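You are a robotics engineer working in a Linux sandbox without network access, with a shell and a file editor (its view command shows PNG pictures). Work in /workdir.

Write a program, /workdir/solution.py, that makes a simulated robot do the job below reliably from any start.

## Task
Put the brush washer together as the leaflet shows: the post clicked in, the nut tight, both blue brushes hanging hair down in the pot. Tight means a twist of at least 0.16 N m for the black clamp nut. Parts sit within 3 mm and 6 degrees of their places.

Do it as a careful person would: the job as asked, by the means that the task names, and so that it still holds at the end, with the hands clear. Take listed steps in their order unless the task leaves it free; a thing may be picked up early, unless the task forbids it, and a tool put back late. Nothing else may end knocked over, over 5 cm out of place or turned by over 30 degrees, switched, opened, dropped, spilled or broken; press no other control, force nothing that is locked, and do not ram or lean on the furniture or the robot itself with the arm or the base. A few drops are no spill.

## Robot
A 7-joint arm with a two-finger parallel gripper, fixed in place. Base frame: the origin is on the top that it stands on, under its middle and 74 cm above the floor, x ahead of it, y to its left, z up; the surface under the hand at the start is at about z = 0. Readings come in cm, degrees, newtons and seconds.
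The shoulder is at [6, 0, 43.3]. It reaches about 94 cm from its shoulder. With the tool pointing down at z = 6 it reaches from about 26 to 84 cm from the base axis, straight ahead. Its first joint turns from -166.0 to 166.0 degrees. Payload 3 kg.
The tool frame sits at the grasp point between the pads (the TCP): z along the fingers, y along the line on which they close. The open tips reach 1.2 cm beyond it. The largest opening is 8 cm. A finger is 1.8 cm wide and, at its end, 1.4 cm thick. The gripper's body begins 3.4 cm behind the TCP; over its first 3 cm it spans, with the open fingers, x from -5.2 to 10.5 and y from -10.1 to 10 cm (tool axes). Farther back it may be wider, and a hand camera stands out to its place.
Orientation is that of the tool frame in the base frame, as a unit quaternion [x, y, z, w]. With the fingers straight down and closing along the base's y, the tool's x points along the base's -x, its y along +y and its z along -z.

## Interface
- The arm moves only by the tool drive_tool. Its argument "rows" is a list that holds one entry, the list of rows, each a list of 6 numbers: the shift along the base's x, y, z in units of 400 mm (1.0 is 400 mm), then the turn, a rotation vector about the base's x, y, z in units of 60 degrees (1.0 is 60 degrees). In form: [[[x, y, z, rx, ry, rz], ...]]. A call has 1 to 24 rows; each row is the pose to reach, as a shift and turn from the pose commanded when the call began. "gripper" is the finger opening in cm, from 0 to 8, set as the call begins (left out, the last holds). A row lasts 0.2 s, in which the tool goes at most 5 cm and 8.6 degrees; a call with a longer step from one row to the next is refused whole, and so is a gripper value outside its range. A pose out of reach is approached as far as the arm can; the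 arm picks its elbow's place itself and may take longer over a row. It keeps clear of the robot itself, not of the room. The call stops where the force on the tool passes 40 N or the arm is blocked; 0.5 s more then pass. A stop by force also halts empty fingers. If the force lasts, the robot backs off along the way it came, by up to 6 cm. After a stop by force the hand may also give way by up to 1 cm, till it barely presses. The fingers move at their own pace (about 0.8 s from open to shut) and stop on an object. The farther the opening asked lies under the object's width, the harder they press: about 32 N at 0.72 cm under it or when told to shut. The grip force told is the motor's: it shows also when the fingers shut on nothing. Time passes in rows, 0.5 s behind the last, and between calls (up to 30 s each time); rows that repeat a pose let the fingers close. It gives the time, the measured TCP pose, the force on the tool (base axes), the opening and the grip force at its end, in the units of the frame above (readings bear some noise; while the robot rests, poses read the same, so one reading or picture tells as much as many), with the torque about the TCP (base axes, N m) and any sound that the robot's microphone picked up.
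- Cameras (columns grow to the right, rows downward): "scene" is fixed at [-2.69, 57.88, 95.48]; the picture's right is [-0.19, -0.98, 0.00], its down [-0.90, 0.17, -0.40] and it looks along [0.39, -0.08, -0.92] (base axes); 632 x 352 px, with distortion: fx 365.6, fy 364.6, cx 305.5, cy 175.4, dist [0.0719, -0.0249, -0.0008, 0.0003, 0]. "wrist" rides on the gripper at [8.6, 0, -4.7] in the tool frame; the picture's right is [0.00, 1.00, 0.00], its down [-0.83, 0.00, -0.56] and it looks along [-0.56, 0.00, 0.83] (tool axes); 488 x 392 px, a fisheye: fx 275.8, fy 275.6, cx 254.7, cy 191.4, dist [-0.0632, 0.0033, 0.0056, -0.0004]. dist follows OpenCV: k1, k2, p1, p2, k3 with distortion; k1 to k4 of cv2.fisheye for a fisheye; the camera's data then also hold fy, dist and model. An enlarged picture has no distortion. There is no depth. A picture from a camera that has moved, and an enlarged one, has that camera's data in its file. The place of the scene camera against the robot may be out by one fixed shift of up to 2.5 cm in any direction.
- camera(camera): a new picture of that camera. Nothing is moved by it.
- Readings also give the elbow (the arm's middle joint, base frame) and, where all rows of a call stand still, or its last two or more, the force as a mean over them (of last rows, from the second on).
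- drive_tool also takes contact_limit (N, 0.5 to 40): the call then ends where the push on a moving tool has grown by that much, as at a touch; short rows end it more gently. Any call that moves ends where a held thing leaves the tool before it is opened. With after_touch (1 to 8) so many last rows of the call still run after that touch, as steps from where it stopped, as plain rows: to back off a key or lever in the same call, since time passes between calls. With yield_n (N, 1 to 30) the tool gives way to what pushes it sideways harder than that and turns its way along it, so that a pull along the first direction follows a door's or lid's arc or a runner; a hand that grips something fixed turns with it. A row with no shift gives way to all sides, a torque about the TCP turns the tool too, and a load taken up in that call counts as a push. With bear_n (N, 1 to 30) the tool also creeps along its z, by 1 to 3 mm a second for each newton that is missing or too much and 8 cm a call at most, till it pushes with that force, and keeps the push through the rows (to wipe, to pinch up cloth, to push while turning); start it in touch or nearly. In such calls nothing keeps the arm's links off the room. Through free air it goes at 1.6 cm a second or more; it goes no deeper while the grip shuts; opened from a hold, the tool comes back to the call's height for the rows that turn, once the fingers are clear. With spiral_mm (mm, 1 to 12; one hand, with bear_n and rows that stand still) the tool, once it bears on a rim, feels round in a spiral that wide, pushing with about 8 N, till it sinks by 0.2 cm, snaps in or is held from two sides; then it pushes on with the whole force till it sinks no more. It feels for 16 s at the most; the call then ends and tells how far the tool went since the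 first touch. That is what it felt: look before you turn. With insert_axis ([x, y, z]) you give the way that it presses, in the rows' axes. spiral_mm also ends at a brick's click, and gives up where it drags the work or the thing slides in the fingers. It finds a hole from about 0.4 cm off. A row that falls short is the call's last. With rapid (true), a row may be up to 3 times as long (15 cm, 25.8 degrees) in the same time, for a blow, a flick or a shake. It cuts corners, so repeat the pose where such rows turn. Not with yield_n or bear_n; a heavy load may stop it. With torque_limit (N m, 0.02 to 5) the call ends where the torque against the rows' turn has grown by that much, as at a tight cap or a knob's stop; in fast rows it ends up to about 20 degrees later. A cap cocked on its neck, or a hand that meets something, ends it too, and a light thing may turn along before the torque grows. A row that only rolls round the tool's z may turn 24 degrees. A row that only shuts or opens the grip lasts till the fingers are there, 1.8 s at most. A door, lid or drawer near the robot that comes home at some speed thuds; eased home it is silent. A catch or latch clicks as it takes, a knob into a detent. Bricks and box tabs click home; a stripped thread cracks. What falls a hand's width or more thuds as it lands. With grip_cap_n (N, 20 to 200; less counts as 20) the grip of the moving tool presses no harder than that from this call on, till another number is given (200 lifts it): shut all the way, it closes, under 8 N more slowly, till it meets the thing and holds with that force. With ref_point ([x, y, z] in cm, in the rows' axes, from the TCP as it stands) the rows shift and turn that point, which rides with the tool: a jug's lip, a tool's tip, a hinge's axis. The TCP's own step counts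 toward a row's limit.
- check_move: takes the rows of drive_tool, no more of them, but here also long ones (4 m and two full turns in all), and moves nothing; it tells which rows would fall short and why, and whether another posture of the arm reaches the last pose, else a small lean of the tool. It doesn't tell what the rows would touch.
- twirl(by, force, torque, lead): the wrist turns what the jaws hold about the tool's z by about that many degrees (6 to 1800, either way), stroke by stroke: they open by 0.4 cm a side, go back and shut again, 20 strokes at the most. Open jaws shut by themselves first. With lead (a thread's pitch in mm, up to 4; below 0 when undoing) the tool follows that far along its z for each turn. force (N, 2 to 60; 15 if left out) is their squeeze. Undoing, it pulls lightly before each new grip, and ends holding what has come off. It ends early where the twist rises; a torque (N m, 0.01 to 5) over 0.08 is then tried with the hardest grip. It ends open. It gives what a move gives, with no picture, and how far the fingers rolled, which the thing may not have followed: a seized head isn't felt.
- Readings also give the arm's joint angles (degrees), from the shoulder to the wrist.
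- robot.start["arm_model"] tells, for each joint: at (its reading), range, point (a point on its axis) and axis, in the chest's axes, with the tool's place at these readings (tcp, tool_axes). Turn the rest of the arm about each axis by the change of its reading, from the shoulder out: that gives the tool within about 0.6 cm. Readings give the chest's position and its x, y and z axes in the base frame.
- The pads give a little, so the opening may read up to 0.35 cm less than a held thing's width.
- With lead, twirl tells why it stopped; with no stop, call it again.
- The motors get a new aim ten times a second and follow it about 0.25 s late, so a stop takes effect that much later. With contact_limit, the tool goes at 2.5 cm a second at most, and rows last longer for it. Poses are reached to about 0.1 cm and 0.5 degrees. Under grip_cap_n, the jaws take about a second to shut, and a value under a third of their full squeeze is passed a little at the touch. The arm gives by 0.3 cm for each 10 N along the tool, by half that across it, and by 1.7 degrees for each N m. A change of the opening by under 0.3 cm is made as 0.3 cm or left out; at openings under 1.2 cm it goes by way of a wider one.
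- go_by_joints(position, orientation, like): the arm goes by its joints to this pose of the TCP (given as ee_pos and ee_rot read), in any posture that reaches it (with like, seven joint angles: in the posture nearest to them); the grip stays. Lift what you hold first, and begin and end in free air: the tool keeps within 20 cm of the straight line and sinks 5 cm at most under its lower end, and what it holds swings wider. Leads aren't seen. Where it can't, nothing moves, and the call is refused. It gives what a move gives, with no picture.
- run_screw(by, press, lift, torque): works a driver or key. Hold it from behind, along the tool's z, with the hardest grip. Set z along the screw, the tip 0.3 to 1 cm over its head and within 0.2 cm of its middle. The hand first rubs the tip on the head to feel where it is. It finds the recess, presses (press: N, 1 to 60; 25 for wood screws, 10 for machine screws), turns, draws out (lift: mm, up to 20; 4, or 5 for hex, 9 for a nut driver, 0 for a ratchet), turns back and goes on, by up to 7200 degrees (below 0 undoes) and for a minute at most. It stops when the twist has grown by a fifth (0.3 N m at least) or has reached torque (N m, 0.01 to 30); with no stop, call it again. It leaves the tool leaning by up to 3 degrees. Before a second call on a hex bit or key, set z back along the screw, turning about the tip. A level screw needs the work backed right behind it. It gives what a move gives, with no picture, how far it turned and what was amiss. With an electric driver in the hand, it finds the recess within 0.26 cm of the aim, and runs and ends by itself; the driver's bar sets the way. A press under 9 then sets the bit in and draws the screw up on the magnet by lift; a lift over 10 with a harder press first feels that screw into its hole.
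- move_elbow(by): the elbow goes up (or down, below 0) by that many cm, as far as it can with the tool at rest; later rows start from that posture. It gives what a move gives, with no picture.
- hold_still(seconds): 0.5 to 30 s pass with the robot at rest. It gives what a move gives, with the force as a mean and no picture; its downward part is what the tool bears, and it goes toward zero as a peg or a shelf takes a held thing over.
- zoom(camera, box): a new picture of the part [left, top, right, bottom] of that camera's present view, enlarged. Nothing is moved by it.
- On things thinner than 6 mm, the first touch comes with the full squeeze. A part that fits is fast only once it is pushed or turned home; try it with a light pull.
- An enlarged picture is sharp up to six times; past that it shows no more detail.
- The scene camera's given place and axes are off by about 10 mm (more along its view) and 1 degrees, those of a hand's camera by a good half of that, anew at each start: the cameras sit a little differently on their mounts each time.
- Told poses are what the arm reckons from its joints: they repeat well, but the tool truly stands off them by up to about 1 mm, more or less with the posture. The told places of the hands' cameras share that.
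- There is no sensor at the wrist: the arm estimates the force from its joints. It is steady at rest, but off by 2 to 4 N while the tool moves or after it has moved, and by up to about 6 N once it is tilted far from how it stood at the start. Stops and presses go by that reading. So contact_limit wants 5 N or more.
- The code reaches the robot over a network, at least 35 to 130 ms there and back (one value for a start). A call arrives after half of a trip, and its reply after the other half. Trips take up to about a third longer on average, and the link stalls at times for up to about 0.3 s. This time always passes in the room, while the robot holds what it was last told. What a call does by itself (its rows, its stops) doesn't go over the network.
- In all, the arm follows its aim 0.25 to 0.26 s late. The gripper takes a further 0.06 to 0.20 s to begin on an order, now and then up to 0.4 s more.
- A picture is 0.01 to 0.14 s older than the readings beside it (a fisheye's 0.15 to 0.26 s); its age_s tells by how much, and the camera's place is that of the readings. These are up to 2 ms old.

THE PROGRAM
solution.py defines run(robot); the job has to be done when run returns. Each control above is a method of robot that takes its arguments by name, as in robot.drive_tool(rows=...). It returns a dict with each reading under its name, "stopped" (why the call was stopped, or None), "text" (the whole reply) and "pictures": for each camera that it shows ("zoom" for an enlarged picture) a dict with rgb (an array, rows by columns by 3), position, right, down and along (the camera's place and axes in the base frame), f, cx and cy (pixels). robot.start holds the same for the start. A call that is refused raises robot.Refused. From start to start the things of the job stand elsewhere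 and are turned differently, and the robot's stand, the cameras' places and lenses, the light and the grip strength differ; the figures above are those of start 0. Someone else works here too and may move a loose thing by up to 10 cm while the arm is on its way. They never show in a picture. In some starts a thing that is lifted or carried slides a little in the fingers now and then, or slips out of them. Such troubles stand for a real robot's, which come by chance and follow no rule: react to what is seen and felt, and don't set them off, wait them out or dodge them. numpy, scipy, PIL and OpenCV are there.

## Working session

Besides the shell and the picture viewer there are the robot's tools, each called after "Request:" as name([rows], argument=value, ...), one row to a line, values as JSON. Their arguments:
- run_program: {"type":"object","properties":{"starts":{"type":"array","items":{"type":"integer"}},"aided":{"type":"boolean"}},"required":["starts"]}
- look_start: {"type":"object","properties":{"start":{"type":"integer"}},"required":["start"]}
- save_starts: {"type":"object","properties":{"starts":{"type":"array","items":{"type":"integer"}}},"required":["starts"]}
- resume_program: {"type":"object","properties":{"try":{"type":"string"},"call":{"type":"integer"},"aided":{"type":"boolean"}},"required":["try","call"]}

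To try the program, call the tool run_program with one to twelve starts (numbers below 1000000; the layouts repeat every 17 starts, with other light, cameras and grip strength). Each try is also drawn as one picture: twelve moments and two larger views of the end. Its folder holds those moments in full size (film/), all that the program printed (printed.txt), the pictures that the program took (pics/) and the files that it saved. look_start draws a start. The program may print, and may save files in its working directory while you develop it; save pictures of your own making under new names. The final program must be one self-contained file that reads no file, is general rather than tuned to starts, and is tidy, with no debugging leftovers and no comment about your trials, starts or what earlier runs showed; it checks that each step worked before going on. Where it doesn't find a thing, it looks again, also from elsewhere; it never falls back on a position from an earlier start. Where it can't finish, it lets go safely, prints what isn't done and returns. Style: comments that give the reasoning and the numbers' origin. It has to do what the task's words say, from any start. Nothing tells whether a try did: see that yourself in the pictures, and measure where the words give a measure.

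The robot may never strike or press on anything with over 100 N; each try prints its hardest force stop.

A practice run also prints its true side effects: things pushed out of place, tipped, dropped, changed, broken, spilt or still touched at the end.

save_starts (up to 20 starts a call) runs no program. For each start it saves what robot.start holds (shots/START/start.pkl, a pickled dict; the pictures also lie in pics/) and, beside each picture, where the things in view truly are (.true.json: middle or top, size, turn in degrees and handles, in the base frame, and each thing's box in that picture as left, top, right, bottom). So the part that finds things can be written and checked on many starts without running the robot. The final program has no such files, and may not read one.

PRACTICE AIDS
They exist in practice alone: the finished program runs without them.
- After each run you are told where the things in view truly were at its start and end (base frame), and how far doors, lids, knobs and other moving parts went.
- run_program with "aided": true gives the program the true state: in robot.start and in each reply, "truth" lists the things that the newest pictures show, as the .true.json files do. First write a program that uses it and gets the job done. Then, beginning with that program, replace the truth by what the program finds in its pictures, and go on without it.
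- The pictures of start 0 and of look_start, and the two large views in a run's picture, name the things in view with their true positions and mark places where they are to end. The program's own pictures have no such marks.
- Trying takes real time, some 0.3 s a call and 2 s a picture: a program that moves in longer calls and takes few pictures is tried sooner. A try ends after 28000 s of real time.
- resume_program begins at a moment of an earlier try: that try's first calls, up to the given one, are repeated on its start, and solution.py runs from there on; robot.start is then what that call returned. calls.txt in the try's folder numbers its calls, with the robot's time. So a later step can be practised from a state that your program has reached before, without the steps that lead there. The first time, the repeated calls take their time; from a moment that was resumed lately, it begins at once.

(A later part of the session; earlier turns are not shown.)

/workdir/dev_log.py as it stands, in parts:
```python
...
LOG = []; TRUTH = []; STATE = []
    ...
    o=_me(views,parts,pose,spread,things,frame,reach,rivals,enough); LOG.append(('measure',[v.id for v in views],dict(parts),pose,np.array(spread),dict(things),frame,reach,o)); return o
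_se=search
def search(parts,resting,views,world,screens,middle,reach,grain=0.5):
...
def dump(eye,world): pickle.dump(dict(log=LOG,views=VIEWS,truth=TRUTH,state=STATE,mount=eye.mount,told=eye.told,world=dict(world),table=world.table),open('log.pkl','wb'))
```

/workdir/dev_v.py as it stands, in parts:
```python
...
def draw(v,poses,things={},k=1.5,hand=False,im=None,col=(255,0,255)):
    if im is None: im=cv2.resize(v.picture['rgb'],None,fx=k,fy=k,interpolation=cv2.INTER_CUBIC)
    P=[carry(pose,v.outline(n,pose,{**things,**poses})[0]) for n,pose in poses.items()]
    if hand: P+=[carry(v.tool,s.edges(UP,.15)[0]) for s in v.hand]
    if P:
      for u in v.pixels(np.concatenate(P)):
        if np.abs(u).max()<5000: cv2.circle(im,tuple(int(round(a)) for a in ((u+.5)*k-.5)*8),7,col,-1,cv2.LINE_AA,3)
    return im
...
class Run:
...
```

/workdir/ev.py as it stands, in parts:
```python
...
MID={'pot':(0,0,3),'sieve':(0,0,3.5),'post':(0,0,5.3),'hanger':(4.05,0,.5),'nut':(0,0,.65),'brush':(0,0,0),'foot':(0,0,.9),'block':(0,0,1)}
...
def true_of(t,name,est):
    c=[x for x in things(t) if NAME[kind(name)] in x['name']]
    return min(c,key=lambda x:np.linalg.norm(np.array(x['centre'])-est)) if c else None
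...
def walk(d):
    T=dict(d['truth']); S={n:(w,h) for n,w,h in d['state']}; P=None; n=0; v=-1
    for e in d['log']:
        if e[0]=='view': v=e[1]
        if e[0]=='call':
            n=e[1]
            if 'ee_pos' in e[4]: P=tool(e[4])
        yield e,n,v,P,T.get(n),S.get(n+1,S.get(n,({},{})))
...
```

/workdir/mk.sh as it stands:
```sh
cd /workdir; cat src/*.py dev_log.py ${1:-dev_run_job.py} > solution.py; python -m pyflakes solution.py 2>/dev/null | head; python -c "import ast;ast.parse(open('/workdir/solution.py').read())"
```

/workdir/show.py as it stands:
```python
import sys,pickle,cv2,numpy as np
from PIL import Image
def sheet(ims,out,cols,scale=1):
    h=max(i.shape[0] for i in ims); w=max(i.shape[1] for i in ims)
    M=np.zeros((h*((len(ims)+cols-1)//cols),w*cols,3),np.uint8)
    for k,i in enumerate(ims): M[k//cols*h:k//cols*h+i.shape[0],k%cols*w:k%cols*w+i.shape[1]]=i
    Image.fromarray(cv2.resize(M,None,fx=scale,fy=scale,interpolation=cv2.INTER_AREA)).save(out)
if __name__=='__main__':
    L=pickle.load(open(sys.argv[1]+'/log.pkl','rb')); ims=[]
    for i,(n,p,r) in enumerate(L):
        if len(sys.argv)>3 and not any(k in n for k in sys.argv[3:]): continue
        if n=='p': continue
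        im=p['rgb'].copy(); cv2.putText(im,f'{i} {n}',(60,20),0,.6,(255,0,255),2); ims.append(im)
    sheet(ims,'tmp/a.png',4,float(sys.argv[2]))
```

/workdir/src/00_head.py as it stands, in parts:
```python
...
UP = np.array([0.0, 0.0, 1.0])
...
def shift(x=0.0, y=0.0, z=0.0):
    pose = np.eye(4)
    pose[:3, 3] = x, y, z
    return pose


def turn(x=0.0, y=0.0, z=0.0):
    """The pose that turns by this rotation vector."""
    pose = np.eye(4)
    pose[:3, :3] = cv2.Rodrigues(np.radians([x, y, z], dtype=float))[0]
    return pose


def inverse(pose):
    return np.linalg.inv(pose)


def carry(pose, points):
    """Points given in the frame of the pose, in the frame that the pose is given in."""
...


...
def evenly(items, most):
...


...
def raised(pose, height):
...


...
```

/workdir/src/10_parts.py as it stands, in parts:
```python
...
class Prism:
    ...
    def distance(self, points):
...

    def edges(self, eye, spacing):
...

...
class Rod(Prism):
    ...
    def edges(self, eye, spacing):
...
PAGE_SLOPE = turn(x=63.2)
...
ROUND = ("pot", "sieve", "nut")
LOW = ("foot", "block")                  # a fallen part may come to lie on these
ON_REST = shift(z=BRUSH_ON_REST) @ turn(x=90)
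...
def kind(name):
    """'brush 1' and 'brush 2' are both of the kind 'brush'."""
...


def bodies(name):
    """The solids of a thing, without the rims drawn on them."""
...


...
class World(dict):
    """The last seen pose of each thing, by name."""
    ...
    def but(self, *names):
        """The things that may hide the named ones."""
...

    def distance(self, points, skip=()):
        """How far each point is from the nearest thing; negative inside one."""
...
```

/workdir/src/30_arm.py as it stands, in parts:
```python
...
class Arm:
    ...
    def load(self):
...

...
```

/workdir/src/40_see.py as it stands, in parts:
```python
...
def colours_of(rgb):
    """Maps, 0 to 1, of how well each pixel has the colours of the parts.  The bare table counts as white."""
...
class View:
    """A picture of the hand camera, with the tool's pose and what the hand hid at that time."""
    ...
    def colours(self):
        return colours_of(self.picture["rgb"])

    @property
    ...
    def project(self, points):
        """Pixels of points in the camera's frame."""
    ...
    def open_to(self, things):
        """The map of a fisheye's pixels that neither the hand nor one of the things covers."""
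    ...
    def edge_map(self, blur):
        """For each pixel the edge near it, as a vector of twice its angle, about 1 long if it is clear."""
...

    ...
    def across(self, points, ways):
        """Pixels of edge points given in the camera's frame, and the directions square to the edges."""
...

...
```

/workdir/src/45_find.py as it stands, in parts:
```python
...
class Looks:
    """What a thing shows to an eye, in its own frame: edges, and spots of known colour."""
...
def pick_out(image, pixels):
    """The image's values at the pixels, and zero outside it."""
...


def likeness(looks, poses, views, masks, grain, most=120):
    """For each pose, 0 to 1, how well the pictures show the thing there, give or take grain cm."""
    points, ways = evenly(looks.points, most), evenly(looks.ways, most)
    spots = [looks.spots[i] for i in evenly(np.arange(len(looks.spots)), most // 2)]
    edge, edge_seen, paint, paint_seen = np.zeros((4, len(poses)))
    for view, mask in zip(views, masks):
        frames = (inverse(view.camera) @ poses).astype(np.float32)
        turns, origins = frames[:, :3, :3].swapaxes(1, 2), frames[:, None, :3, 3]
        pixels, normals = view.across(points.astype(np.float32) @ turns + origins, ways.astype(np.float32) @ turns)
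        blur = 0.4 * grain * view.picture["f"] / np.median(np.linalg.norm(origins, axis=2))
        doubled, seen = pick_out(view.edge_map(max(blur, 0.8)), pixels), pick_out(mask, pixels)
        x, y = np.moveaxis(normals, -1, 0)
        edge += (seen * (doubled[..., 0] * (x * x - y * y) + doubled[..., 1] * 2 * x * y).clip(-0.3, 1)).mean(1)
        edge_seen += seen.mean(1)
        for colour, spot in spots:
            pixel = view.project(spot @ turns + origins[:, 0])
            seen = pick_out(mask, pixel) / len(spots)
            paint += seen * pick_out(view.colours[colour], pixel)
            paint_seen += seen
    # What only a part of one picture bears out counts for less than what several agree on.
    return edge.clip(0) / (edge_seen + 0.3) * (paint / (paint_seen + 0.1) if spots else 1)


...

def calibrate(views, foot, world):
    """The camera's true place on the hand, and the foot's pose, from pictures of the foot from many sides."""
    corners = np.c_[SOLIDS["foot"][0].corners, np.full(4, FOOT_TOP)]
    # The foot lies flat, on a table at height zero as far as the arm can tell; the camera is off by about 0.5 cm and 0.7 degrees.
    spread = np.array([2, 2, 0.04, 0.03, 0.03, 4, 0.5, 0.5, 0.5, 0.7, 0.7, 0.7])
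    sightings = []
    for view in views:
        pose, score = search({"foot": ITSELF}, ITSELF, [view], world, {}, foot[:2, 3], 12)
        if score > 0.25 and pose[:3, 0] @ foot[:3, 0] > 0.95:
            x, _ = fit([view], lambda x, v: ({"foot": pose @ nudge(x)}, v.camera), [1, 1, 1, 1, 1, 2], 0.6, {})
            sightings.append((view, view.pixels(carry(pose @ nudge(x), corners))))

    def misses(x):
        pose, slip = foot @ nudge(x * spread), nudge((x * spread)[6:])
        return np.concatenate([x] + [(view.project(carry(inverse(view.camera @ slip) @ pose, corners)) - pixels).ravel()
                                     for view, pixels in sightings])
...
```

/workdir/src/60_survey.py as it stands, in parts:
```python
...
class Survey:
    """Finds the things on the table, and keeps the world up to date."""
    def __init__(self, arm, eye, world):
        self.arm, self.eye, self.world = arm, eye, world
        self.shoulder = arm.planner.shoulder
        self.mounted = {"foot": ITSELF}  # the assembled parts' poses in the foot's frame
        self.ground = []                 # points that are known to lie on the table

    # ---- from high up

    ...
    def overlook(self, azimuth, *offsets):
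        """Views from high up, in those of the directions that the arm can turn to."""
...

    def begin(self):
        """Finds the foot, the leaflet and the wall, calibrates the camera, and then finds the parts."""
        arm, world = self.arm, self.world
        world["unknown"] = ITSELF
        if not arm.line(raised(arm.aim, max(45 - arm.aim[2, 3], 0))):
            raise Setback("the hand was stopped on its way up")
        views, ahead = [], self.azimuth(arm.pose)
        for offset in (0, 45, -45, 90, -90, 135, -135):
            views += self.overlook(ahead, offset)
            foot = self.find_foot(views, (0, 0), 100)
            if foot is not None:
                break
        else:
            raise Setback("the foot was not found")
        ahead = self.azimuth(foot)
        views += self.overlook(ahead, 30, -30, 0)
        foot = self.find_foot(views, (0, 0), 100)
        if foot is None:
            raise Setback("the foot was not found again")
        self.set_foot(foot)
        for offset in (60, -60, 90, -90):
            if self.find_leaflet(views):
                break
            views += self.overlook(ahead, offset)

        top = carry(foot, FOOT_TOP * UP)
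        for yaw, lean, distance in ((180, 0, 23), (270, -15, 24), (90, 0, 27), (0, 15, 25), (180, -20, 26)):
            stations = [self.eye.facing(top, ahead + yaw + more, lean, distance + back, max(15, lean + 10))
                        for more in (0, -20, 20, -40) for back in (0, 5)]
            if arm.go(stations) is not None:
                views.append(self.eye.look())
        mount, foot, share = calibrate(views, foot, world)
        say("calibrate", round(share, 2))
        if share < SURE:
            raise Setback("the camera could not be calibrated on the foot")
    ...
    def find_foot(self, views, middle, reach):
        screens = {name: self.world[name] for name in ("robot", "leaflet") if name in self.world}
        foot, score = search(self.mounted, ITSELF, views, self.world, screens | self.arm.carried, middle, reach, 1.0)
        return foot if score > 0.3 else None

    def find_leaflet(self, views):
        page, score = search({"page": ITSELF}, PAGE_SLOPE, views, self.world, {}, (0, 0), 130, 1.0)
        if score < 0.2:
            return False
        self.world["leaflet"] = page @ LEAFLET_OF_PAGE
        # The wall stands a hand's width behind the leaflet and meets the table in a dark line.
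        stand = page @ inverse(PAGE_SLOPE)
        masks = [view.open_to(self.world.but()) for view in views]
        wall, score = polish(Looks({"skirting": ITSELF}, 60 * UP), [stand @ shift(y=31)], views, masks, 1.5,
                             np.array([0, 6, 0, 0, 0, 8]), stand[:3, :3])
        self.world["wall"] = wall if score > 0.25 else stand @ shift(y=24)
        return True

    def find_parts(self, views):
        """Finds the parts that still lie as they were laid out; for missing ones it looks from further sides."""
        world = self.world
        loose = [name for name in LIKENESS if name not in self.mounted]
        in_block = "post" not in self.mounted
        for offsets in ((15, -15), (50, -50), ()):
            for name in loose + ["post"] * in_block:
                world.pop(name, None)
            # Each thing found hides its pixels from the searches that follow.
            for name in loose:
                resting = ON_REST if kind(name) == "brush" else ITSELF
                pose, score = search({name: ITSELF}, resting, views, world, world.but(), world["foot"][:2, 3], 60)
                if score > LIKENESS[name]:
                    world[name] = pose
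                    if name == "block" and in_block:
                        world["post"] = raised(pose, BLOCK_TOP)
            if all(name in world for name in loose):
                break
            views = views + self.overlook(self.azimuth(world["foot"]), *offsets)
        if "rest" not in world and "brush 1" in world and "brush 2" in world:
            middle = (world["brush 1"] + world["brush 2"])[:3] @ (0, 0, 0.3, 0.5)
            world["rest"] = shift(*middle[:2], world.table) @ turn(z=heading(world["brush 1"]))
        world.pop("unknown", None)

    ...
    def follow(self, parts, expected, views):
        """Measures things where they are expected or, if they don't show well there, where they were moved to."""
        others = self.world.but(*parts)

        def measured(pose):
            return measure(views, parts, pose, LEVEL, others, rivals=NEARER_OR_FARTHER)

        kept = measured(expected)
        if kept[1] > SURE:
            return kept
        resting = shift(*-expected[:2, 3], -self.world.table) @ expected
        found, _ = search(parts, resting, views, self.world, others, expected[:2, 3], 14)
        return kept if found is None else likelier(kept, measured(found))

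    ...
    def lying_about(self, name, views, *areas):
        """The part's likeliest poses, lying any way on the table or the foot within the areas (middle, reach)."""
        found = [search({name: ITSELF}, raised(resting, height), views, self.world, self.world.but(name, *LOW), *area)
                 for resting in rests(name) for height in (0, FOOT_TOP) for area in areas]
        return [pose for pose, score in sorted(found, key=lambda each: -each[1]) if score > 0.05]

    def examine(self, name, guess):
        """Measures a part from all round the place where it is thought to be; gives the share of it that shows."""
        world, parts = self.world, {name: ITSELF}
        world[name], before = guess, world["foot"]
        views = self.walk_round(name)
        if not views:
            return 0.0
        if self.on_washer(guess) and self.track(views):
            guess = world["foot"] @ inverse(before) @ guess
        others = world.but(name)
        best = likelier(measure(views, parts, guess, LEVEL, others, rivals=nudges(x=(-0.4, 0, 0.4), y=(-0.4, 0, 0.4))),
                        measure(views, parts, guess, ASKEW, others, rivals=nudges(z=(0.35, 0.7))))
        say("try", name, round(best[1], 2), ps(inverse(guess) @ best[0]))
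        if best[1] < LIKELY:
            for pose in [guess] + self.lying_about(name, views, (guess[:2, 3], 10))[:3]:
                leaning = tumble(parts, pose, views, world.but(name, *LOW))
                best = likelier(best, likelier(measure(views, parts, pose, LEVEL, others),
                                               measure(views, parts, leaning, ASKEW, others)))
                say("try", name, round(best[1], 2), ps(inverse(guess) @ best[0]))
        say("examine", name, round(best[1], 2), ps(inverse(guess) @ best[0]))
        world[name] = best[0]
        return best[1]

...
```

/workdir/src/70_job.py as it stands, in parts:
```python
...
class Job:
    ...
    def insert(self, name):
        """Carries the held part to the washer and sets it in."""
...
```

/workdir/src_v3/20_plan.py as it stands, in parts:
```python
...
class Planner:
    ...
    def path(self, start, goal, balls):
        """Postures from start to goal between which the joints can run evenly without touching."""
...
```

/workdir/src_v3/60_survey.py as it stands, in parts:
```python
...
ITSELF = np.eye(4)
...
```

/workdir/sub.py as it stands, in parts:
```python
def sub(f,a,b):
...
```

View /workdir/tmp/a.png

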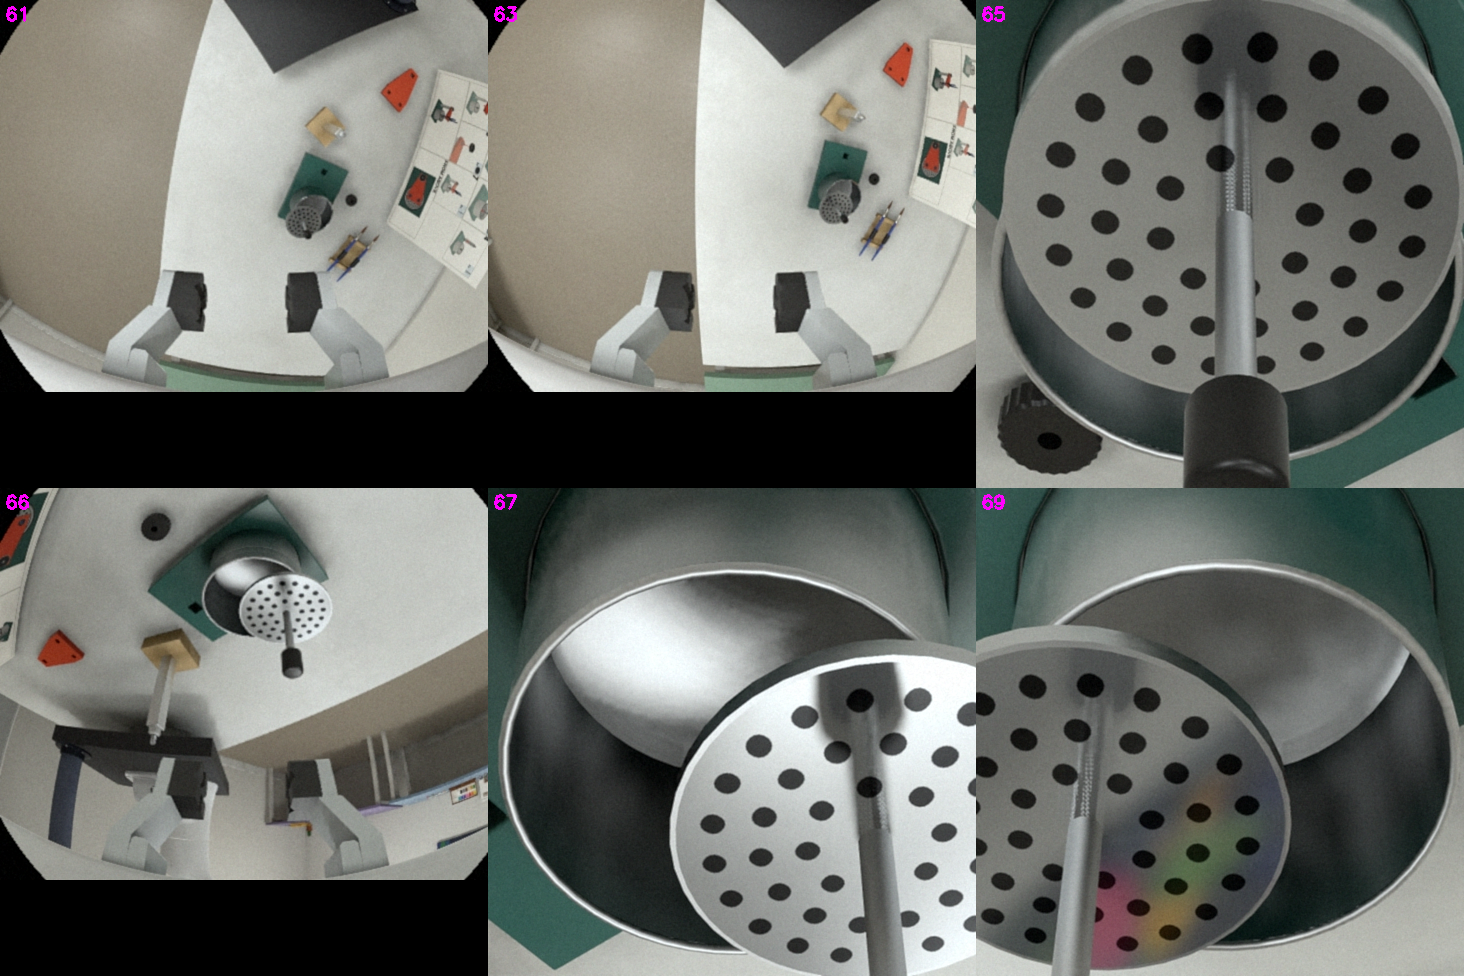

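```bash
cd /workdir && cp -r src src_v4 && python - <<'E'
from sub import sub
s=open('src/45_find.py').read()
a=s.index('def likeness('); b=s.index('def calibrate(')
new='''class Scene:
    """Wide pictures, less what the hand and the screens hide in them.

    If an earlier scene is given, only what is new since then counts."""

    def __init__(self, views, screens, earlier=None):
        self.screens, self.earlier = screens, earlier
        self.views = [(view, view.open_to(screens)) for view in views if view.fisheye]

    def shade(self, places, colour):
        """For each place, 0 to 1, how well it has the colour in the pictures that show it."""
        seen, painted = np.zeros((2, len(places)))
        for view, mask in self.views:
            pixels = view.pixels(places)
            seen += pick_out(mask, pixels)
            painted += pick_out(mask * view.colours[colour], pixels)
        return painted / np.maximum(seen, 1)

    def likeness(self, looks, poses, grain, most=120):
        """For each pose, up to 1, how well the pictures show the thing there, give or take grain cm."""
        points, ways = (evenly(each, most).astype(np.float32) for each in (looks.points, looks.ways))
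        spots = [looks.spots[i] for i in evenly(np.arange(len(looks.spots)), most // 2)]
        edge, edge_seen, paint, paint_seen = np.zeros((4, len(poses)))
        for view, mask in self.views:
            frames = (inverse(view.camera) @ poses).astype(np.float32)
            turns, origins = frames[:, :3, :3].swapaxes(1, 2), frames[:, None, :3, 3]
            pixels, normals = view.across(points @ turns + origins, ways @ turns)
            blur = 0.4 * grain * view.picture["f"] / np.median(np.linalg.norm(origins, axis=2))
            doubled, seen = pick_out(view.edge_map(max(blur, 0.8)), pixels), pick_out(mask, pixels)
            x, y = np.moveaxis(normals, -1, 0)
            edge += (seen * (doubled[..., 0] * (x * x - y * y) + doubled[..., 1] * 2 * x * y).clip(-0.3, 1)).mean(1)
            edge_seen += seen.mean(1)
            for colour, spot in spots:
                pixel = view.project(spot @ turns + origins[:, 0])
                seen = pick_out(mask, pixel) / len(spots)
                paint += seen * pick_out(view.colours[colour], pixel)
                paint_seen += seen
        # What only a part of one picture bears out counts for less than what several agree on.
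        scores = edge.clip(0) / (edge_seen + 0.3) * (paint / (paint_seen + 0.1) if spots else 1)
        return scores - (self.earlier.likeness(looks, poses, grain, most) if self.earlier else 0)

    def polish(self, looks, poses, grain, spread, axes=np.eye(3)):
        """The likeliest pose, and its likeness, in an ever finer random search round the given ones.

        spread tells how far to search along and about each of the axes."""
        random = np.random.default_rng(0)
        for scale in (1, 0.4, 0.16):
            poses = np.resize(poses[:100], (1500, 4, 4))
            moves = random.normal(size=(1500, 6)) * spread * scale
            moves[:100] = 0
            poses[:, :3, 3] += moves[:, :3] @ axes.T
            poses[:, :3, :3] = Rotation.from_rotvec(moves[:, 3:] @ axes.T, degrees=True).as_matrix() @ poses[:, :3, :3]
            scores = self.likeness(looks, poses, grain * np.sqrt(scale))
            poses = poses[np.argsort(-scores)]
        return poses[0], scores.max()

    def search(self, parts, resting, world, middle, reach, grain=0.5):
        """The likeliest pose, and its likeness, of a thing on the table within reach of a middle.

        resting is its pose on a table at height 0, but for where it stands and how it is turned."""
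        looks = Looks(parts, carry(inverse(resting), 60 * UP))
        spins = not set(parts) <= set(ROUND) or abs(resting[2, 2]) < 0.99
        # Only where the pictures show the colour of its first spot can that spot be.
        colour, anchor = looks.spots[0]
        anchor = carry(resting, anchor)
        steps = np.arange(-reach, reach + grain, grain)
        places = np.stack(np.meshgrid(middle[0] + steps, middle[1] + steps, anchor[2] + world.table), -1).reshape(-1, 3)
        places = places[self.shade(places, colour) > 0.3]
        places = places[world.distance(places, {"table", "unknown"} | (set(world) - set(self.screens))) > 0.4]
        if not len(places):
            return None, 0.0
        radius = np.linalg.norm((carry(resting, looks.points) - anchor)[:, :2], axis=1).mean()
        yaws = np.linspace(0, 360, int(2 * np.pi * radius / grain) if spins else 1, endpoint=False)
        turned = np.array([turn(z=yaw) @ shift(*-anchor) @ resting for yaw in yaws])
        most = 200000 // len(yaws)
        if self.earlier:
            places = places[np.argsort(self.earlier.shade(places, "busy") - self.shade(places, "busy"))[:most]]
        places = evenly(places, most)
        poses = np.repeat(turned, len(places), 0)
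        poses[:, :3, 3] += np.tile(places, (len(yaws), 1))
        poses = poses[np.argsort(-self.likeness(looks, poses, grain, 16))[:2500]]
        poses = poses[np.argsort(-self.likeness(looks, poses, grain))]
        return self.polish(looks, poses, grain, np.array([0.6, 0.6, 0, 0, 0, 35 * spins / radius]) * grain)

    def tumble(self, parts, pose):
        """The likeliest pose near a level one, for a thing that may lean on something."""
        looks = Looks(parts, carry(inverse(pose), pose[:3, 3] + 60 * UP))
        for grain in (1.0, 0.5):
            pose, _ = self.polish(looks, [pose], grain, np.array([1, 1, 1, 13, 13, 13]) * grain)
        return pose


'''
open('src/45_find.py','w').write(s[:a]+new+s[b:])
sub('45_find.py','search({"foot": ITSELF}, ITSELF, [view], world, {}, foot[:2, 3], 12)','Scene([view], {}).search({"foot": ITSELF}, ITSELF, world, foot[:2, 3], 12)')
sub('40_see.py','''        return colours_of(self.picture["rgb"])
''','''        """The maps of the parts' colours, and one of how busy the picture is with edges."""
        busy = cv2.GaussianBlur(np.linalg.norm(self.edge_map(0.8), axis=2), (0, 0), 5)
        return colours_of(self.picture["rgb"]) | {"busy": busy}
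''')
sub('60_survey.py','''        foot, score = search(self.mounted, ITSELF, views, self.world, screens | self.arm.carried, middle, reach, 1.0)
''','''        scene = Scene(views, screens | self.arm.carried)
        foot, score = scene.search(self.mounted, ITSELF, self.world, middle, reach, 1.0)
''')
sub('60_survey.py','search({"page": ITSELF}, PAGE_SLOPE, views, self.world, {}, (0, 0), 130, 1.0)','Scene(views, {}).search({"page": ITSELF}, PAGE_SLOPE, self.world, (0, 0), 130, 1.0)')
sub('60_survey.py','''        stand = page @ inverse(PAGE_SLOPE)
        masks = [view.open_to(self.world.but()) for view in views]
        wall, score = polish(Looks({"skirting": ITSELF}, 60 * UP), [stand @ shift(y=31)], views, masks, 1.5,
                             np.array([0, 6, 0, 0, 0, 8]), stand[:3, :3])
''','''        stand, line = page @ inverse(PAGE_SLOPE), Looks({"skirting": ITSELF}, 60 * UP)
        wall, score = Scene(views, self.world.but()).polish(line, [stand @ shift(y=31)], 1.5,
                                                            np.array([0, 6, 0, 0, 0, 8]), stand[:3, :3])
''')
sub('60_survey.py','search({name: ITSELF}, resting, views, world, world.but(), world["foot"][:2, 3], 60)','Scene(views, world.but()).search({name: ITSELF}, resting, world, world["foot"][:2, 3], 60)')
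sub('60_survey.py','search(parts, resting, views, self.world, others, expected[:2, 3], 14)','Scene(views, others).search(parts, resting, self.world, expected[:2, 3], 14)')
sub('60_survey.py','''        """The part's likeliest poses, lying any way on the table or the foot within the areas (middle, reach)."""
        found = [search({name: ITSELF}, raised(resting, height), views, self.world, self.world.but(name, *LOW), *area)
                 for resting in rests(name) for height in (0, FOOT_TOP) for area in areas]
        return [pose for pose, score in sorted(found, key=lambda each: -each[1]) if score > 0.05]
''','''        """The part's likeliest poses, lying any way on a thing, or on the table within the areas (middle, reach)."""
        world = self.world
        levels = [(Scene(views, world.but(name), self.at_first), 0.0, areas)]
        for support in world.but(name).keys() & SUPPORTS:
            height = carry(world[support], bodies(support)[0].top * UP)[2] - world.table
            levels.append((Scene(views, world.but(name, "foot", support), self.at_first), height,
                           [(world[support][:2, 3], 10)]))
        found = [scene.search({name: ITSELF}, raised(resting, height), world, *area)
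                 for scene, height, areas in levels for area in areas for resting in rests(name)]
        return [pose for pose, score in sorted(found, key=lambda each: -each[1]) if score > 0.05]
''')
sub('60_survey.py','''                leaning = tumble(parts, pose, views, world.but(name, *LOW))
''','''                leaning = Scene(views, world.but(name, *SUPPORTS)).tumble(parts, pose)
''')
sub('10_parts.py','''LOW = ("foot", "block")                  # a fallen part may come to lie on these''','''SUPPORTS = ("foot", "block", "pot")      # a fallen part may come to lie on these''')
sub('60_survey.py','''        self.ground = []                 # points that are known to lie on the table
''','''        self.ground = []                 # points that are known to lie on the table
        self.at_first = None             # the scene from high up, before anything was touched
''')
sub('60_survey.py','''        top = carry(foot, FOOT_TOP * UP)
''','''        self.at_first = Scene(views, {})

        top = carry(foot, FOOT_TOP * UP)
''')
sub('60_survey.py','''            views += self.overlook(ahead, offset)

        self.at_first''','''            views += self.overlook(ahead, offset)
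        self.at_first''')
s=open('dev_log.py').read()
a=s.index('_se=search'); b=s.index('def say')
s=s[:a]+'''_se=Scene.search
def _s(self,parts,resting,world,middle,reach,grain=0.5):
    o=_se(self,parts,resting,world,middle,reach,grain); LOG.append(('search',[v.id for v,_ in self.views],dict(parts),resting,dict(self.screens),middle,reach,grain,None,o)); return o
Scene.search=_s
'''+s[b:]
open('dev_log.py','w').write(s)
E
cat > tmp/t41.py <<'E'
# offline: lying_about on the first overview after each slip-out, against the truth
import sys; sys.path.insert(0,'.')
from ev import *
import time,types
def say(*a): pass
import dev_v; dev_v.say=say
for r in sys.argv[1:]:
  for rr in sorted(glob.glob('runs/'+r)):
    R=Run(rr[5:]+'/..' if False else rr[5:]); d=R.__dict__
    first=[e for e in R.log if e[0]=='search' and 'page' in e[2]][0][1]
    at_first=Scene([R.V[i] for i in first],{})
    name=None
    for e,n,v,P,t,(w,h) in walk(d):
        if e[0]=='say' and 'slipped' in e[1]: name=' '.join(e[1].split()[2:-5]); last=P
        if name and e[0]=='search' and name in e[2] and e[6]==25:
            W=World(); W.table=R.table; W.update({k:p for k,p in w.items() if k!=name}); W.update(e[4])
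            S=types.SimpleNamespace(world=W,at_first=at_first); t0=time.time()
            views=[R.V[i] for i in e[1]]
            out=[]; _s=Scene.search
            def s2(self,*a):
                o=_s(self,*a); out.append(o); return o
            Scene.search=s2
            G=Survey.lying_about(S,name,views,(last[:2,3],25),(W['foot'][:2,3],60)); Scene.search=_s
            tt=[x for k,x in d['truth'] if k<=n and true_of(x,name,last[:3,3])][-1]
            x=true_of(tt,name,carry(G[0],MID[kind(name)]) if G else 0)
            print(rr[5:],n,name,x['centre'],x['tilt'],'%.0fs'%(time.time()-t0),' '.join('%.2f:%.1f'%(s,np.linalg.norm(carry(p,MID[kind(name)])-x['centre'])) for p,s in sorted(out,key=lambda o:-o[1])[:6] if p is not None),flush=True)
            name=None
E
(timeout 550 python tmp/t41.py 022_start0 022_start2 022_start1 > tmp/o1.txt 2>&1 & timeout 550 python tmp/t41.py 022_start5 022_start4 022_start3 > tmp/o2.txt 2>&1; wait); cat tmp/o1.txt tmp/o2.txt
```

```text
022_start0 73 pot [20.8, 24.8, 3.0] 0 41s 0.46:0.1 0.46:0.1 0.22:49.6 0.20:47.8 0.19:1.5 0.15:48.1
022_start0 131 pot [29.4, 34.7, 3.0] 0 42s 0.50:0.1 0.50:0.1 0.22:1.1 0.22:1.1 0.19:3.0 0.18:37.1
022_start0 235 sieve [57.1, 40.4, 3.5] 0 27s 0.47:0.4 0.47:0.4 0.26:34.0 0.20:28.6 0.17:1.4 0.17:1.4
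022_start0 339 post [6.8, 61.6, 0.8] 90 52s 0.41:58.0 0.32:1.6 0.32:1.6 0.30:26.5 0.26:27.1 0.23:28.9
022_start2 78 pot [41.0, 50.6, 3.0] 0 38s 0.61:0.2 0.61:0.2 0.39:1.4 0.39:1.4 0.16:31.8 0.10:32.0
022_start2 183 sieve [23.9, 49.2, 10.5] 0 18s 0.56:0.2 0.36:2.8 0.33:7.9 0.28:10.0 0.28:9.9 0.24:5.7
022_start1 67 pot [21.3, 35.4, 3.0] 0 34s 0.28:0.2 0.28:0.2 0.23:65.5 0.22:39.1 0.19:3.9 0.16:3.8
022_start1 219 post [23.8, 74.8, 2.0] 105 41s 0.48:37.8 0.39:38.8 0.36:32.7 0.26:33.5 0.25:35.7 0.21:3.2
022_start1 281 post [28.2, 54.3, 0.8] 90 38s 0.45:57.3 0.44:20.1 0.44:62.8 0.43:10.2 0.42:9.3 0.31:24.7
022_start5 78 pot [33.9, 14.6, 3.0] 0 45s 0.60:0.1 0.60:0.1 0.42:2.0 0.23:2.8 0.23:2.9 0.22:3.7
022_start5 184 sieve [52.1, -9.7, 3.5] 0 28s 0.41:0.1 0.41:0.1 0.33:59.1 0.29:31.5 0.18:30.4 0.18:29.2
022_start5 240 sieve [53.4, -1.1, 3.5] 0 28s 0.52:0.1 0.52:0.1 0.32:63.6 0.31:23.9 0.21:19.6 0.20:23.2
022_start5 345 post [53.9, 33.3, 0.8] 90 60s 0.35:3.0 0.35:3.0 0.35:17.1 0.35:17.1 0.29:20.0 0.28:3.3
022_start5 396 post [59.0, 26.1, 0.8] 90 56s 0.29:40.2 0.27:37.1 0.25:22.9 0.24:19.9 0.22:6.0 0.17:2.7
022_start4 117 sieve [23.9, 43.5, 3.5] 0 18s 0.56:0.1 0.56:0.1 0.30:11.0 0.29:16.6 0.29:10.9 0.22:16.2
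022_start4 179 sieve [11.3, 51.7, 4.9] 0 17s 0.33:5.8 0.32:5.8 0.26:3.9 0.26:3.9 0.16:4.4 0.16:4.4
022_start4 344 post [22.1, 48.5, 0.8] 90 41s 0.44:1.2 0.43:1.1 0.38:2.0 0.37:2.6 0.34:31.9 0.34:31.8
022_start4 428 post [23.2, 35.7, 0.8] 90 40s 0.47:0.1 0.46:0.1 0.30:30.6 0.29:101.0 0.23:22.1 0.21:18.3
022_start3 76 pot [40.5, 23.5, 3.0] 0 34s 0.46:0.1 0.46:0.1 0.41:1.9 0.32:88.7 0.30:2.8 0.20:3.3
022_start3 148 pot [50.2, 27.9, 4.0] 0 39s 0.59:0.9 0.30:73.8 0.29:3.6 0.26:6.3 0.26:6.4 0.20:2.4
022_start3 216 sieve [68.0, 11.4, 3.5] 0 20s 0.47:0.1 0.47:0.1 0.43:75.8 0.25:25.8 0.20:22.1 0.17:1.8
022_start3 270 sieve [69.2, 14.0, 3.5] 0 20s 0.49:0.1 0.49:0.1 0.41:79.8 0.25:25.2 0.19:22.9 0.18:25.1
022_start3 374 post [67.3, 33.4, 0.8] 90 51s 0.38:24.5 0.34:50.4 0.31:0.6 0.31:0.6 0.30:25.4 0.28:5.7
022_start3 429 post [68.8, 34.6, 0.8] 90 49s 0.34:6.5 0.33:0.7 0.32:0.4 0.30:25.2 0.29:8.6 0.28:38.4
```

```bash
cd /workdir && cat > tmp/t42.py <<'E'
# offline: draws lying_about's guesses on the overview after a slip-out
import sys; sys.path.insert(0,'.')
from ev import *
import time,types
import dev_v
def cases(rr):
    R=Run(rr); d=R.__dict__
    first=[e for e in R.log if e[0]=='search' and 'page' in e[2]][0][1]
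    name=None
    for e,n,v,P,t,(w,h) in walk(d):
        if e[0]=='say' and 'slipped' in e[1]: name=' '.join(e[1].split()[2:-5]); last=P
        if name and e[0]=='search' and name in e[2] and e[6]==25:
            W=World(); W.table=R.table; W.update({k:p for k,p in w.items() if k!=name}); W.update(e[4])
            tt=[x for k,x in d['truth'] if k<=n and true_of(x,name,last[:3,3])][-1]
            yield n,name,W,[R.V[i] for i in first],[R.V[i] for i in e[1]],last,true_of(tt,name,last[:3,3])
            name=None
if __name__=='__main__':
  ims=[]
  for a in sys.argv[2:]:
    rr,k=a.split(':')
    for n,name,W,first,views,last,x in cases(rr):
        if n!=int(k): continue
        S=types.SimpleNamespace(world=W,at_first=Scene(first,{}))
        G=Survey.lying_about(S,name,views,(last[:2,3],25),(W['foot'][:2,3],60))
        print(a,x['centre'],[carry(p,MID[name]).round(1).tolist() for p in G[:5]])
        for v in views[0],views[3]:
            im=None
            for p,c in zip(G,[(255,0,255),(0,255,0),(0,0,255),(255,255,0),(0,255,255)]): im=draw(v,{name:p},{},1.5,im=im,col=c)
            ims.append(im)
  sheet(ims,sys.argv[1],2)
E
(python tmp/t42.py tmp/a.png 022_start1:219 022_start1:281 & python tmp/t42.py tmp/b.png 022_start5:396 022_start0:339; wait)
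```

```text
022_start1:219 [23.8, 74.8, 2.0] [[-10.2, 91.3, 0.7], [45.4, 106.8, 6.6], [21.8, 42.5, 6.6], [21.3, 42.0, 8.4], [21.1, 41.2, 13.6]]
022_start1:281 [28.2, 54.3, 0.8] [[42.4, 109.5, 6.6], [20.0, 41.2, 13.6], [-11.5, 103.0, 0.7], [22.4, 57.9, 8.4], [22.9, 59.3, 6.6]]
022_start5:396 [59.0, 26.1, 0.8] [[91.9, 48.3, 6.7], [93.7, 13.1, 0.8], [37.3, 30.7, 6.7], [41.6, 20.5, 8.5], [60.5, 20.3, 0.8]]
022_start0:339 [6.8, 61.6, 0.8] [[39.5, 109.1, 6.6], [7.7, 60.3, 0.7], [7.7, 60.3, 0.7], [20.8, 39.9, 6.6], [30.5, 74.6, 2.7]]
```

View /workdir/tmp/a.png

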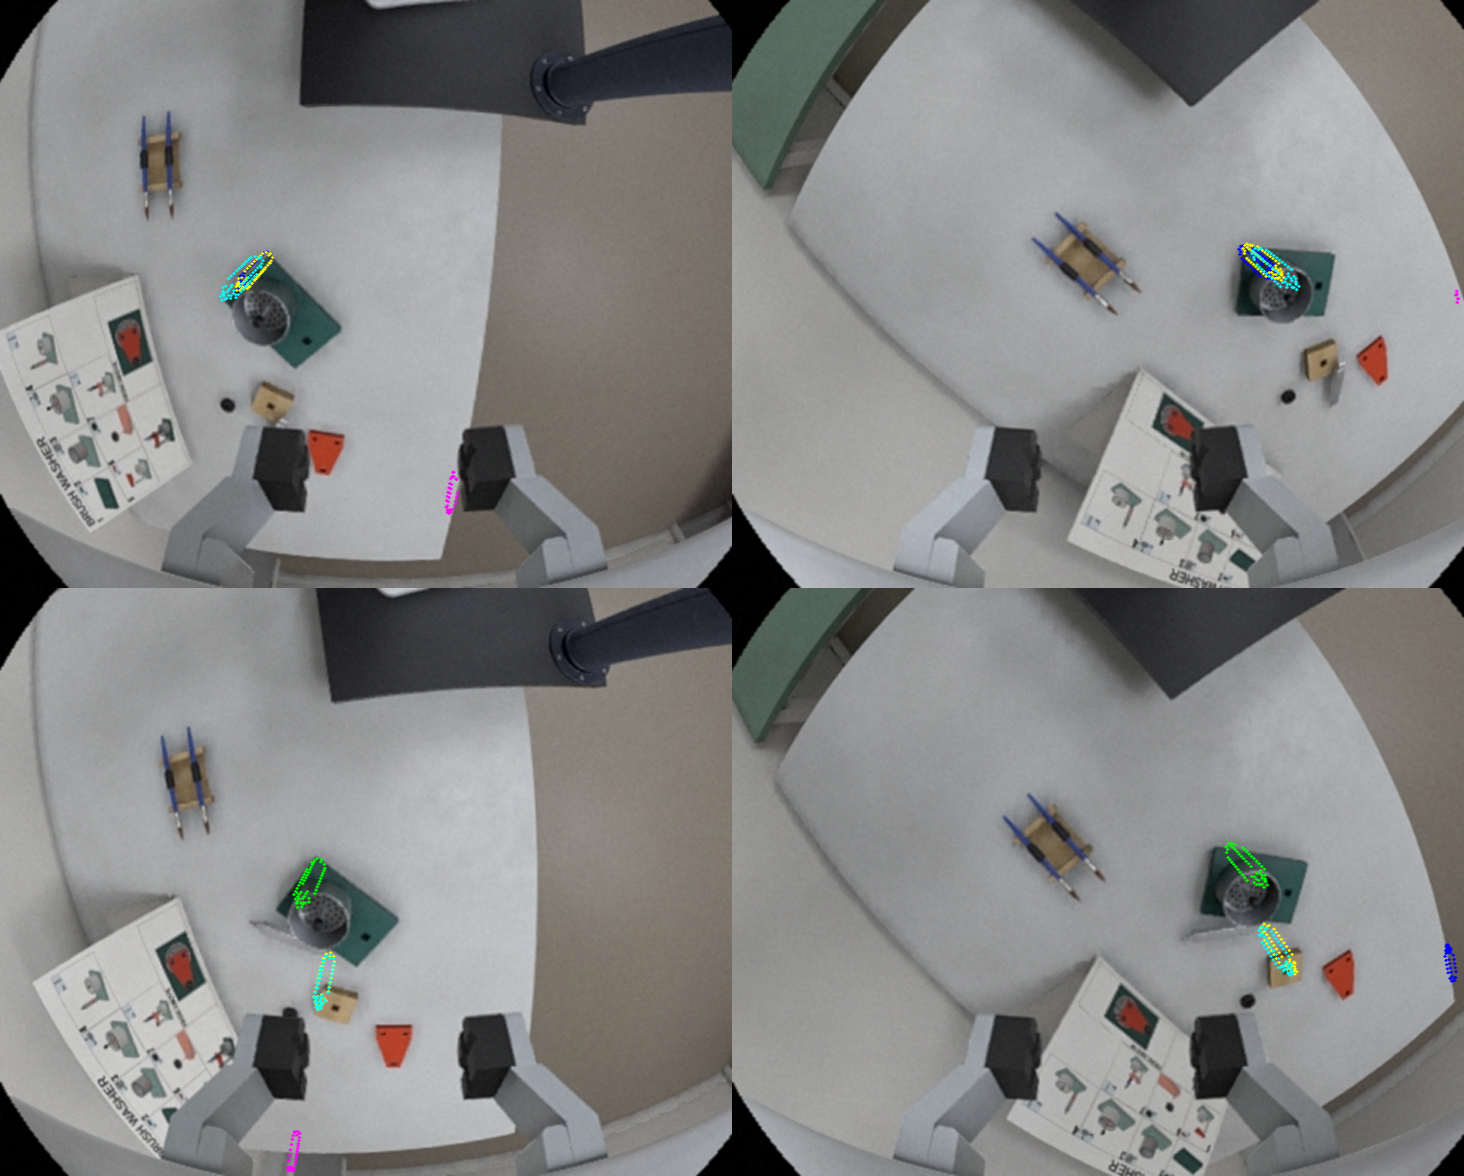

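View /workdir/tmp/b.png

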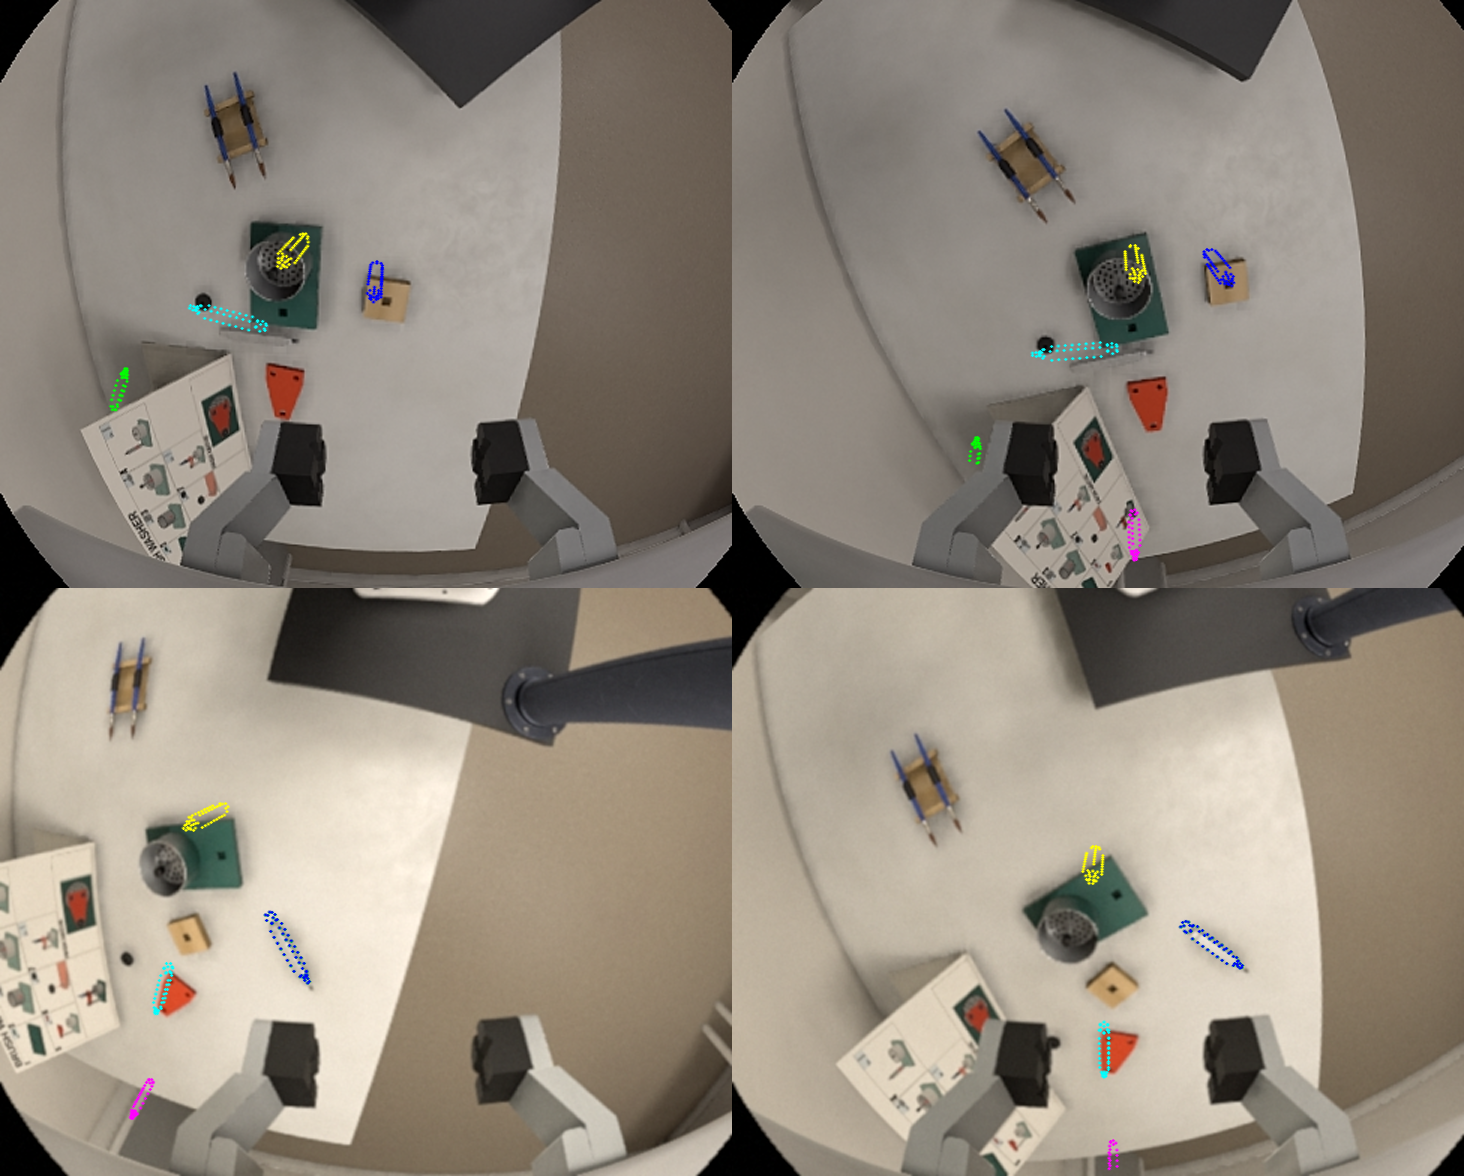

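```bash
cd /workdir && cat > tmp/t43.py <<'E'
import sys; sys.path.insert(0,'.'); sys.path.insert(0,'tmp')
from t42 import *
C=[]
for rr in sorted(glob.glob('runs/02[012]_*')):
    try:
        for c in cases(rr[5:]): C.append((rr[5:],*c))
    except Exception as e: print(rr,e)
def pack(v): return (v.picture,v.tool,v.mount,v.width)
pickle.dump([(r,n,name,dict(W),W.table,[pack(v) for v in f],[pack(v) for v in vs],last,x) for r,n,name,W,f,vs,last,x in C],open('tmp/cases.pkl','wb'))
for c in C: print(c[0],c[1],c[2],c[-1]['centre'],c[-1]['tilt'],'from',c[-2][:3,3].round())
E
python tmp/t43.py
cat > tmp/t44.py <<'E'
import sys; sys.path.insert(0,'.')
from ev import *
def load_cases(only=None):
    for r,n,name,w,table,f,vs,last,x in pickle.load(open('tmp/cases.pkl','rb')):
        if only and kind(name) not in only: continue
        W=World(); W.update(w); W.table=table
        yield r,n,name,W,[View(*v) for v in f],[View(*v) for v in vs],last,x
if __name__=='__main__':
  ims=[]
  for r,n,name,W,f,vs,last,x in load_cases(['post']):
    st=np.arange(-40,40,.5); m=last[:2,3]
    P=np.stack(np.meshgrid(m[0]+st,m[1]+st,W.table+.8),-1).reshape(-1,3)
    for v in f+vs:
        v.colours['busy']=cv2.GaussianBlur(np.linalg.norm(v.edge_map(0.8),axis=2),(0,0),2)
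    a=Scene(vs,W.but(name)).shade(P,'busy').reshape(160,160); b=Scene(f,{}).shade(P,'busy').reshape(160,160)
    im=np.stack([np.clip((a-b)*600,0,255)]*3,-1).astype(np.uint8); im=cv2.resize(im,None,fx=2.3,fy=2.3)
    c=((np.array(x['centre'][:2])-m+40)*2*2.3).astype(int); cv2.circle(im,tuple(map(int,c)),36,(255,0,0),1); cv2.putText(im,f'{r} {n}',(3,12),0,.4,(255,255,0)); ims.append(im)
  sheet(ims,'tmp/a.png',4)
E
python tmp/t44.py
```

```text
021_start101 70 pot [51.8, 42.3, 3.0] 0 from [55. 37. 10.]
021_start101 166 sieve [85.3, 24.2, 3.5] 0 from [86. 23. 17.]
021_start101 215 sieve [71.1, 21.2, 3.5] 0 from [70. 25. 19.]
021_start101 264 sieve [76.0, 18.4, 3.5] 0 from [73. 22. 22.]
021_start101 313 sieve [75.9, 21.7, 3.5] 0 from [71. 23. 20.]
021_start101 413 post [45.6, 11.9, 0.8] 90 from [40. 18. 18.]
021_start104 68 pot [36.2, 48.2, 3.0] 0 from [37. 51. 10.]
021_start104 161 sieve [44.6, 73.4, 3.5] 0 from [45. 73. 15.]
021_start104 297 post [10.3, 36.0, 7.3] 0 from [10. 36. 16.]
021_start104 397 hanger [-10.5, 35.2, 0.5] 0 from [-6. 37.  9.]
021_start104 504 nut [10.5, 56.7, 0.7] 0 from [11. 57.  8.]
021_start104 613 brush 1 [16.7, 61.9, 0.7] 90 from [17. 63. 16.]
021_start104 719 brush 2 [20.0, 50.8, 12.8] 0 from [19. 63. 15.]
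021_start110 70 pot [7.3, 46.1, 3.0] 0 from [10. 45.  8.]
021_start110 167 sieve [57.2, 33.5, 3.5] 0 from [56. 35. 15.]
021_start110 377 hanger [33.6, 73.3, 0.5] 0 from [32. 70.  9.]
021_start110 482 nut [13.8, 56.3, 0.7] 0 from [14. 56.  6.]
021_start110 603 brush 1 [33.9, 31.7, 1.6] 90 from [27. 30. 15.]
021_start111 69 pot [61.7, 8.4, 3.0] 0 from [61.  9. 10.]
021_start111 166 sieve [81.9, 5.4, 3.5] 0 from [82.  7. 17.]
021_start111 264 post [32.9, 19.4, 7.3] 0 from [33. 19. 16.]
021_start111 365 hanger [18.9, 23.7, 0.5] 0 from [23. 21.  9.]
021_start111 475 nut [30.5, 5.2, 0.7] 0 from [32. 10.  8.]
021_start111 592 brush 1 [68.0, 40.8, 1.6] 90 from [70. 40. 14.]
021_start111 695 brush 2 [52.0, 25.5, 12.8] 0 from [69. 42. 15.]
022_start0 73 pot [20.8, 24.8, 3.0] 0 from [24. 28.  9.]
022_start0 131 pot [29.4, 34.7, 3.0] 0 from [27. 37.  9.]
022_start0 235 sieve [57.1, 40.4, 3.5] 0 from [52. 37. 22.]
022_start0 339 post [6.8, 61.6, 0.8] 90 from [13. 55. 16.]
022_start1 67 pot [21.3, 35.4, 3.0] 0 from [19. 40. 11.]
022_start1 219 post [23.8, 74.8, 2.0] 105 from [21. 65. 20.]
022_start1 281 post [28.2, 54.3, 0.8] 90 from [35. 53. 19.]
022_start2 78 pot [41.0, 50.6, 3.0] 0 from [38. 44. 12.]
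022_start2 183 sieve [23.9, 49.2, 10.5] 0 from [23. 48. 16.]
022_start3 76 pot [40.5, 23.5, 3.0] 0 from [37. 25.  9.]
022_start3 148 pot [50.2, 27.9, 4.0] 0 from [45. 29. 12.]
022_start3 216 sieve [68.0, 11.4, 3.5] 0 from [66. 10. 18.]
022_start3 270 sieve [69.2, 14.0, 3.5] 0 from [69. 12. 18.]
022_start3 374 post [67.3, 33.4, 0.8] 90 from [59. 41. 21.]
022_start3 429 post [68.8, 34.6, 0.8] 90 from [73. 34. 10.]
022_start4 117 sieve [23.9, 43.5, 3.5] 0 from [20. 47. 18.]
022_start4 179 sieve [11.3, 51.7, 4.9] 0 from [12. 53. 19.]
022_start4 344 post [22.1, 48.5, 0.8] 90 from [19. 58. 26.]
022_start4 428 post [23.2, 35.7, 0.8] 90 from [21. 32.  6.]
022_start5 78 pot [33.9, 14.6, 3.0] 0 from [35. 20.  9.]
022_start5 184 sieve [52.1, -9.7, 3.5] 0 from [ 51. -11.  17.]
022_start5 240 sieve [53.4, -1.1, 3.5] 0 from [53. -4. 19.]
022_start5 345 post [53.9, 33.3, 0.8] 90 from [54. 27. 20.]
022_start5 396 post [59.0, 26.1, 0.8] 90 from [57. 32. 11.]
```

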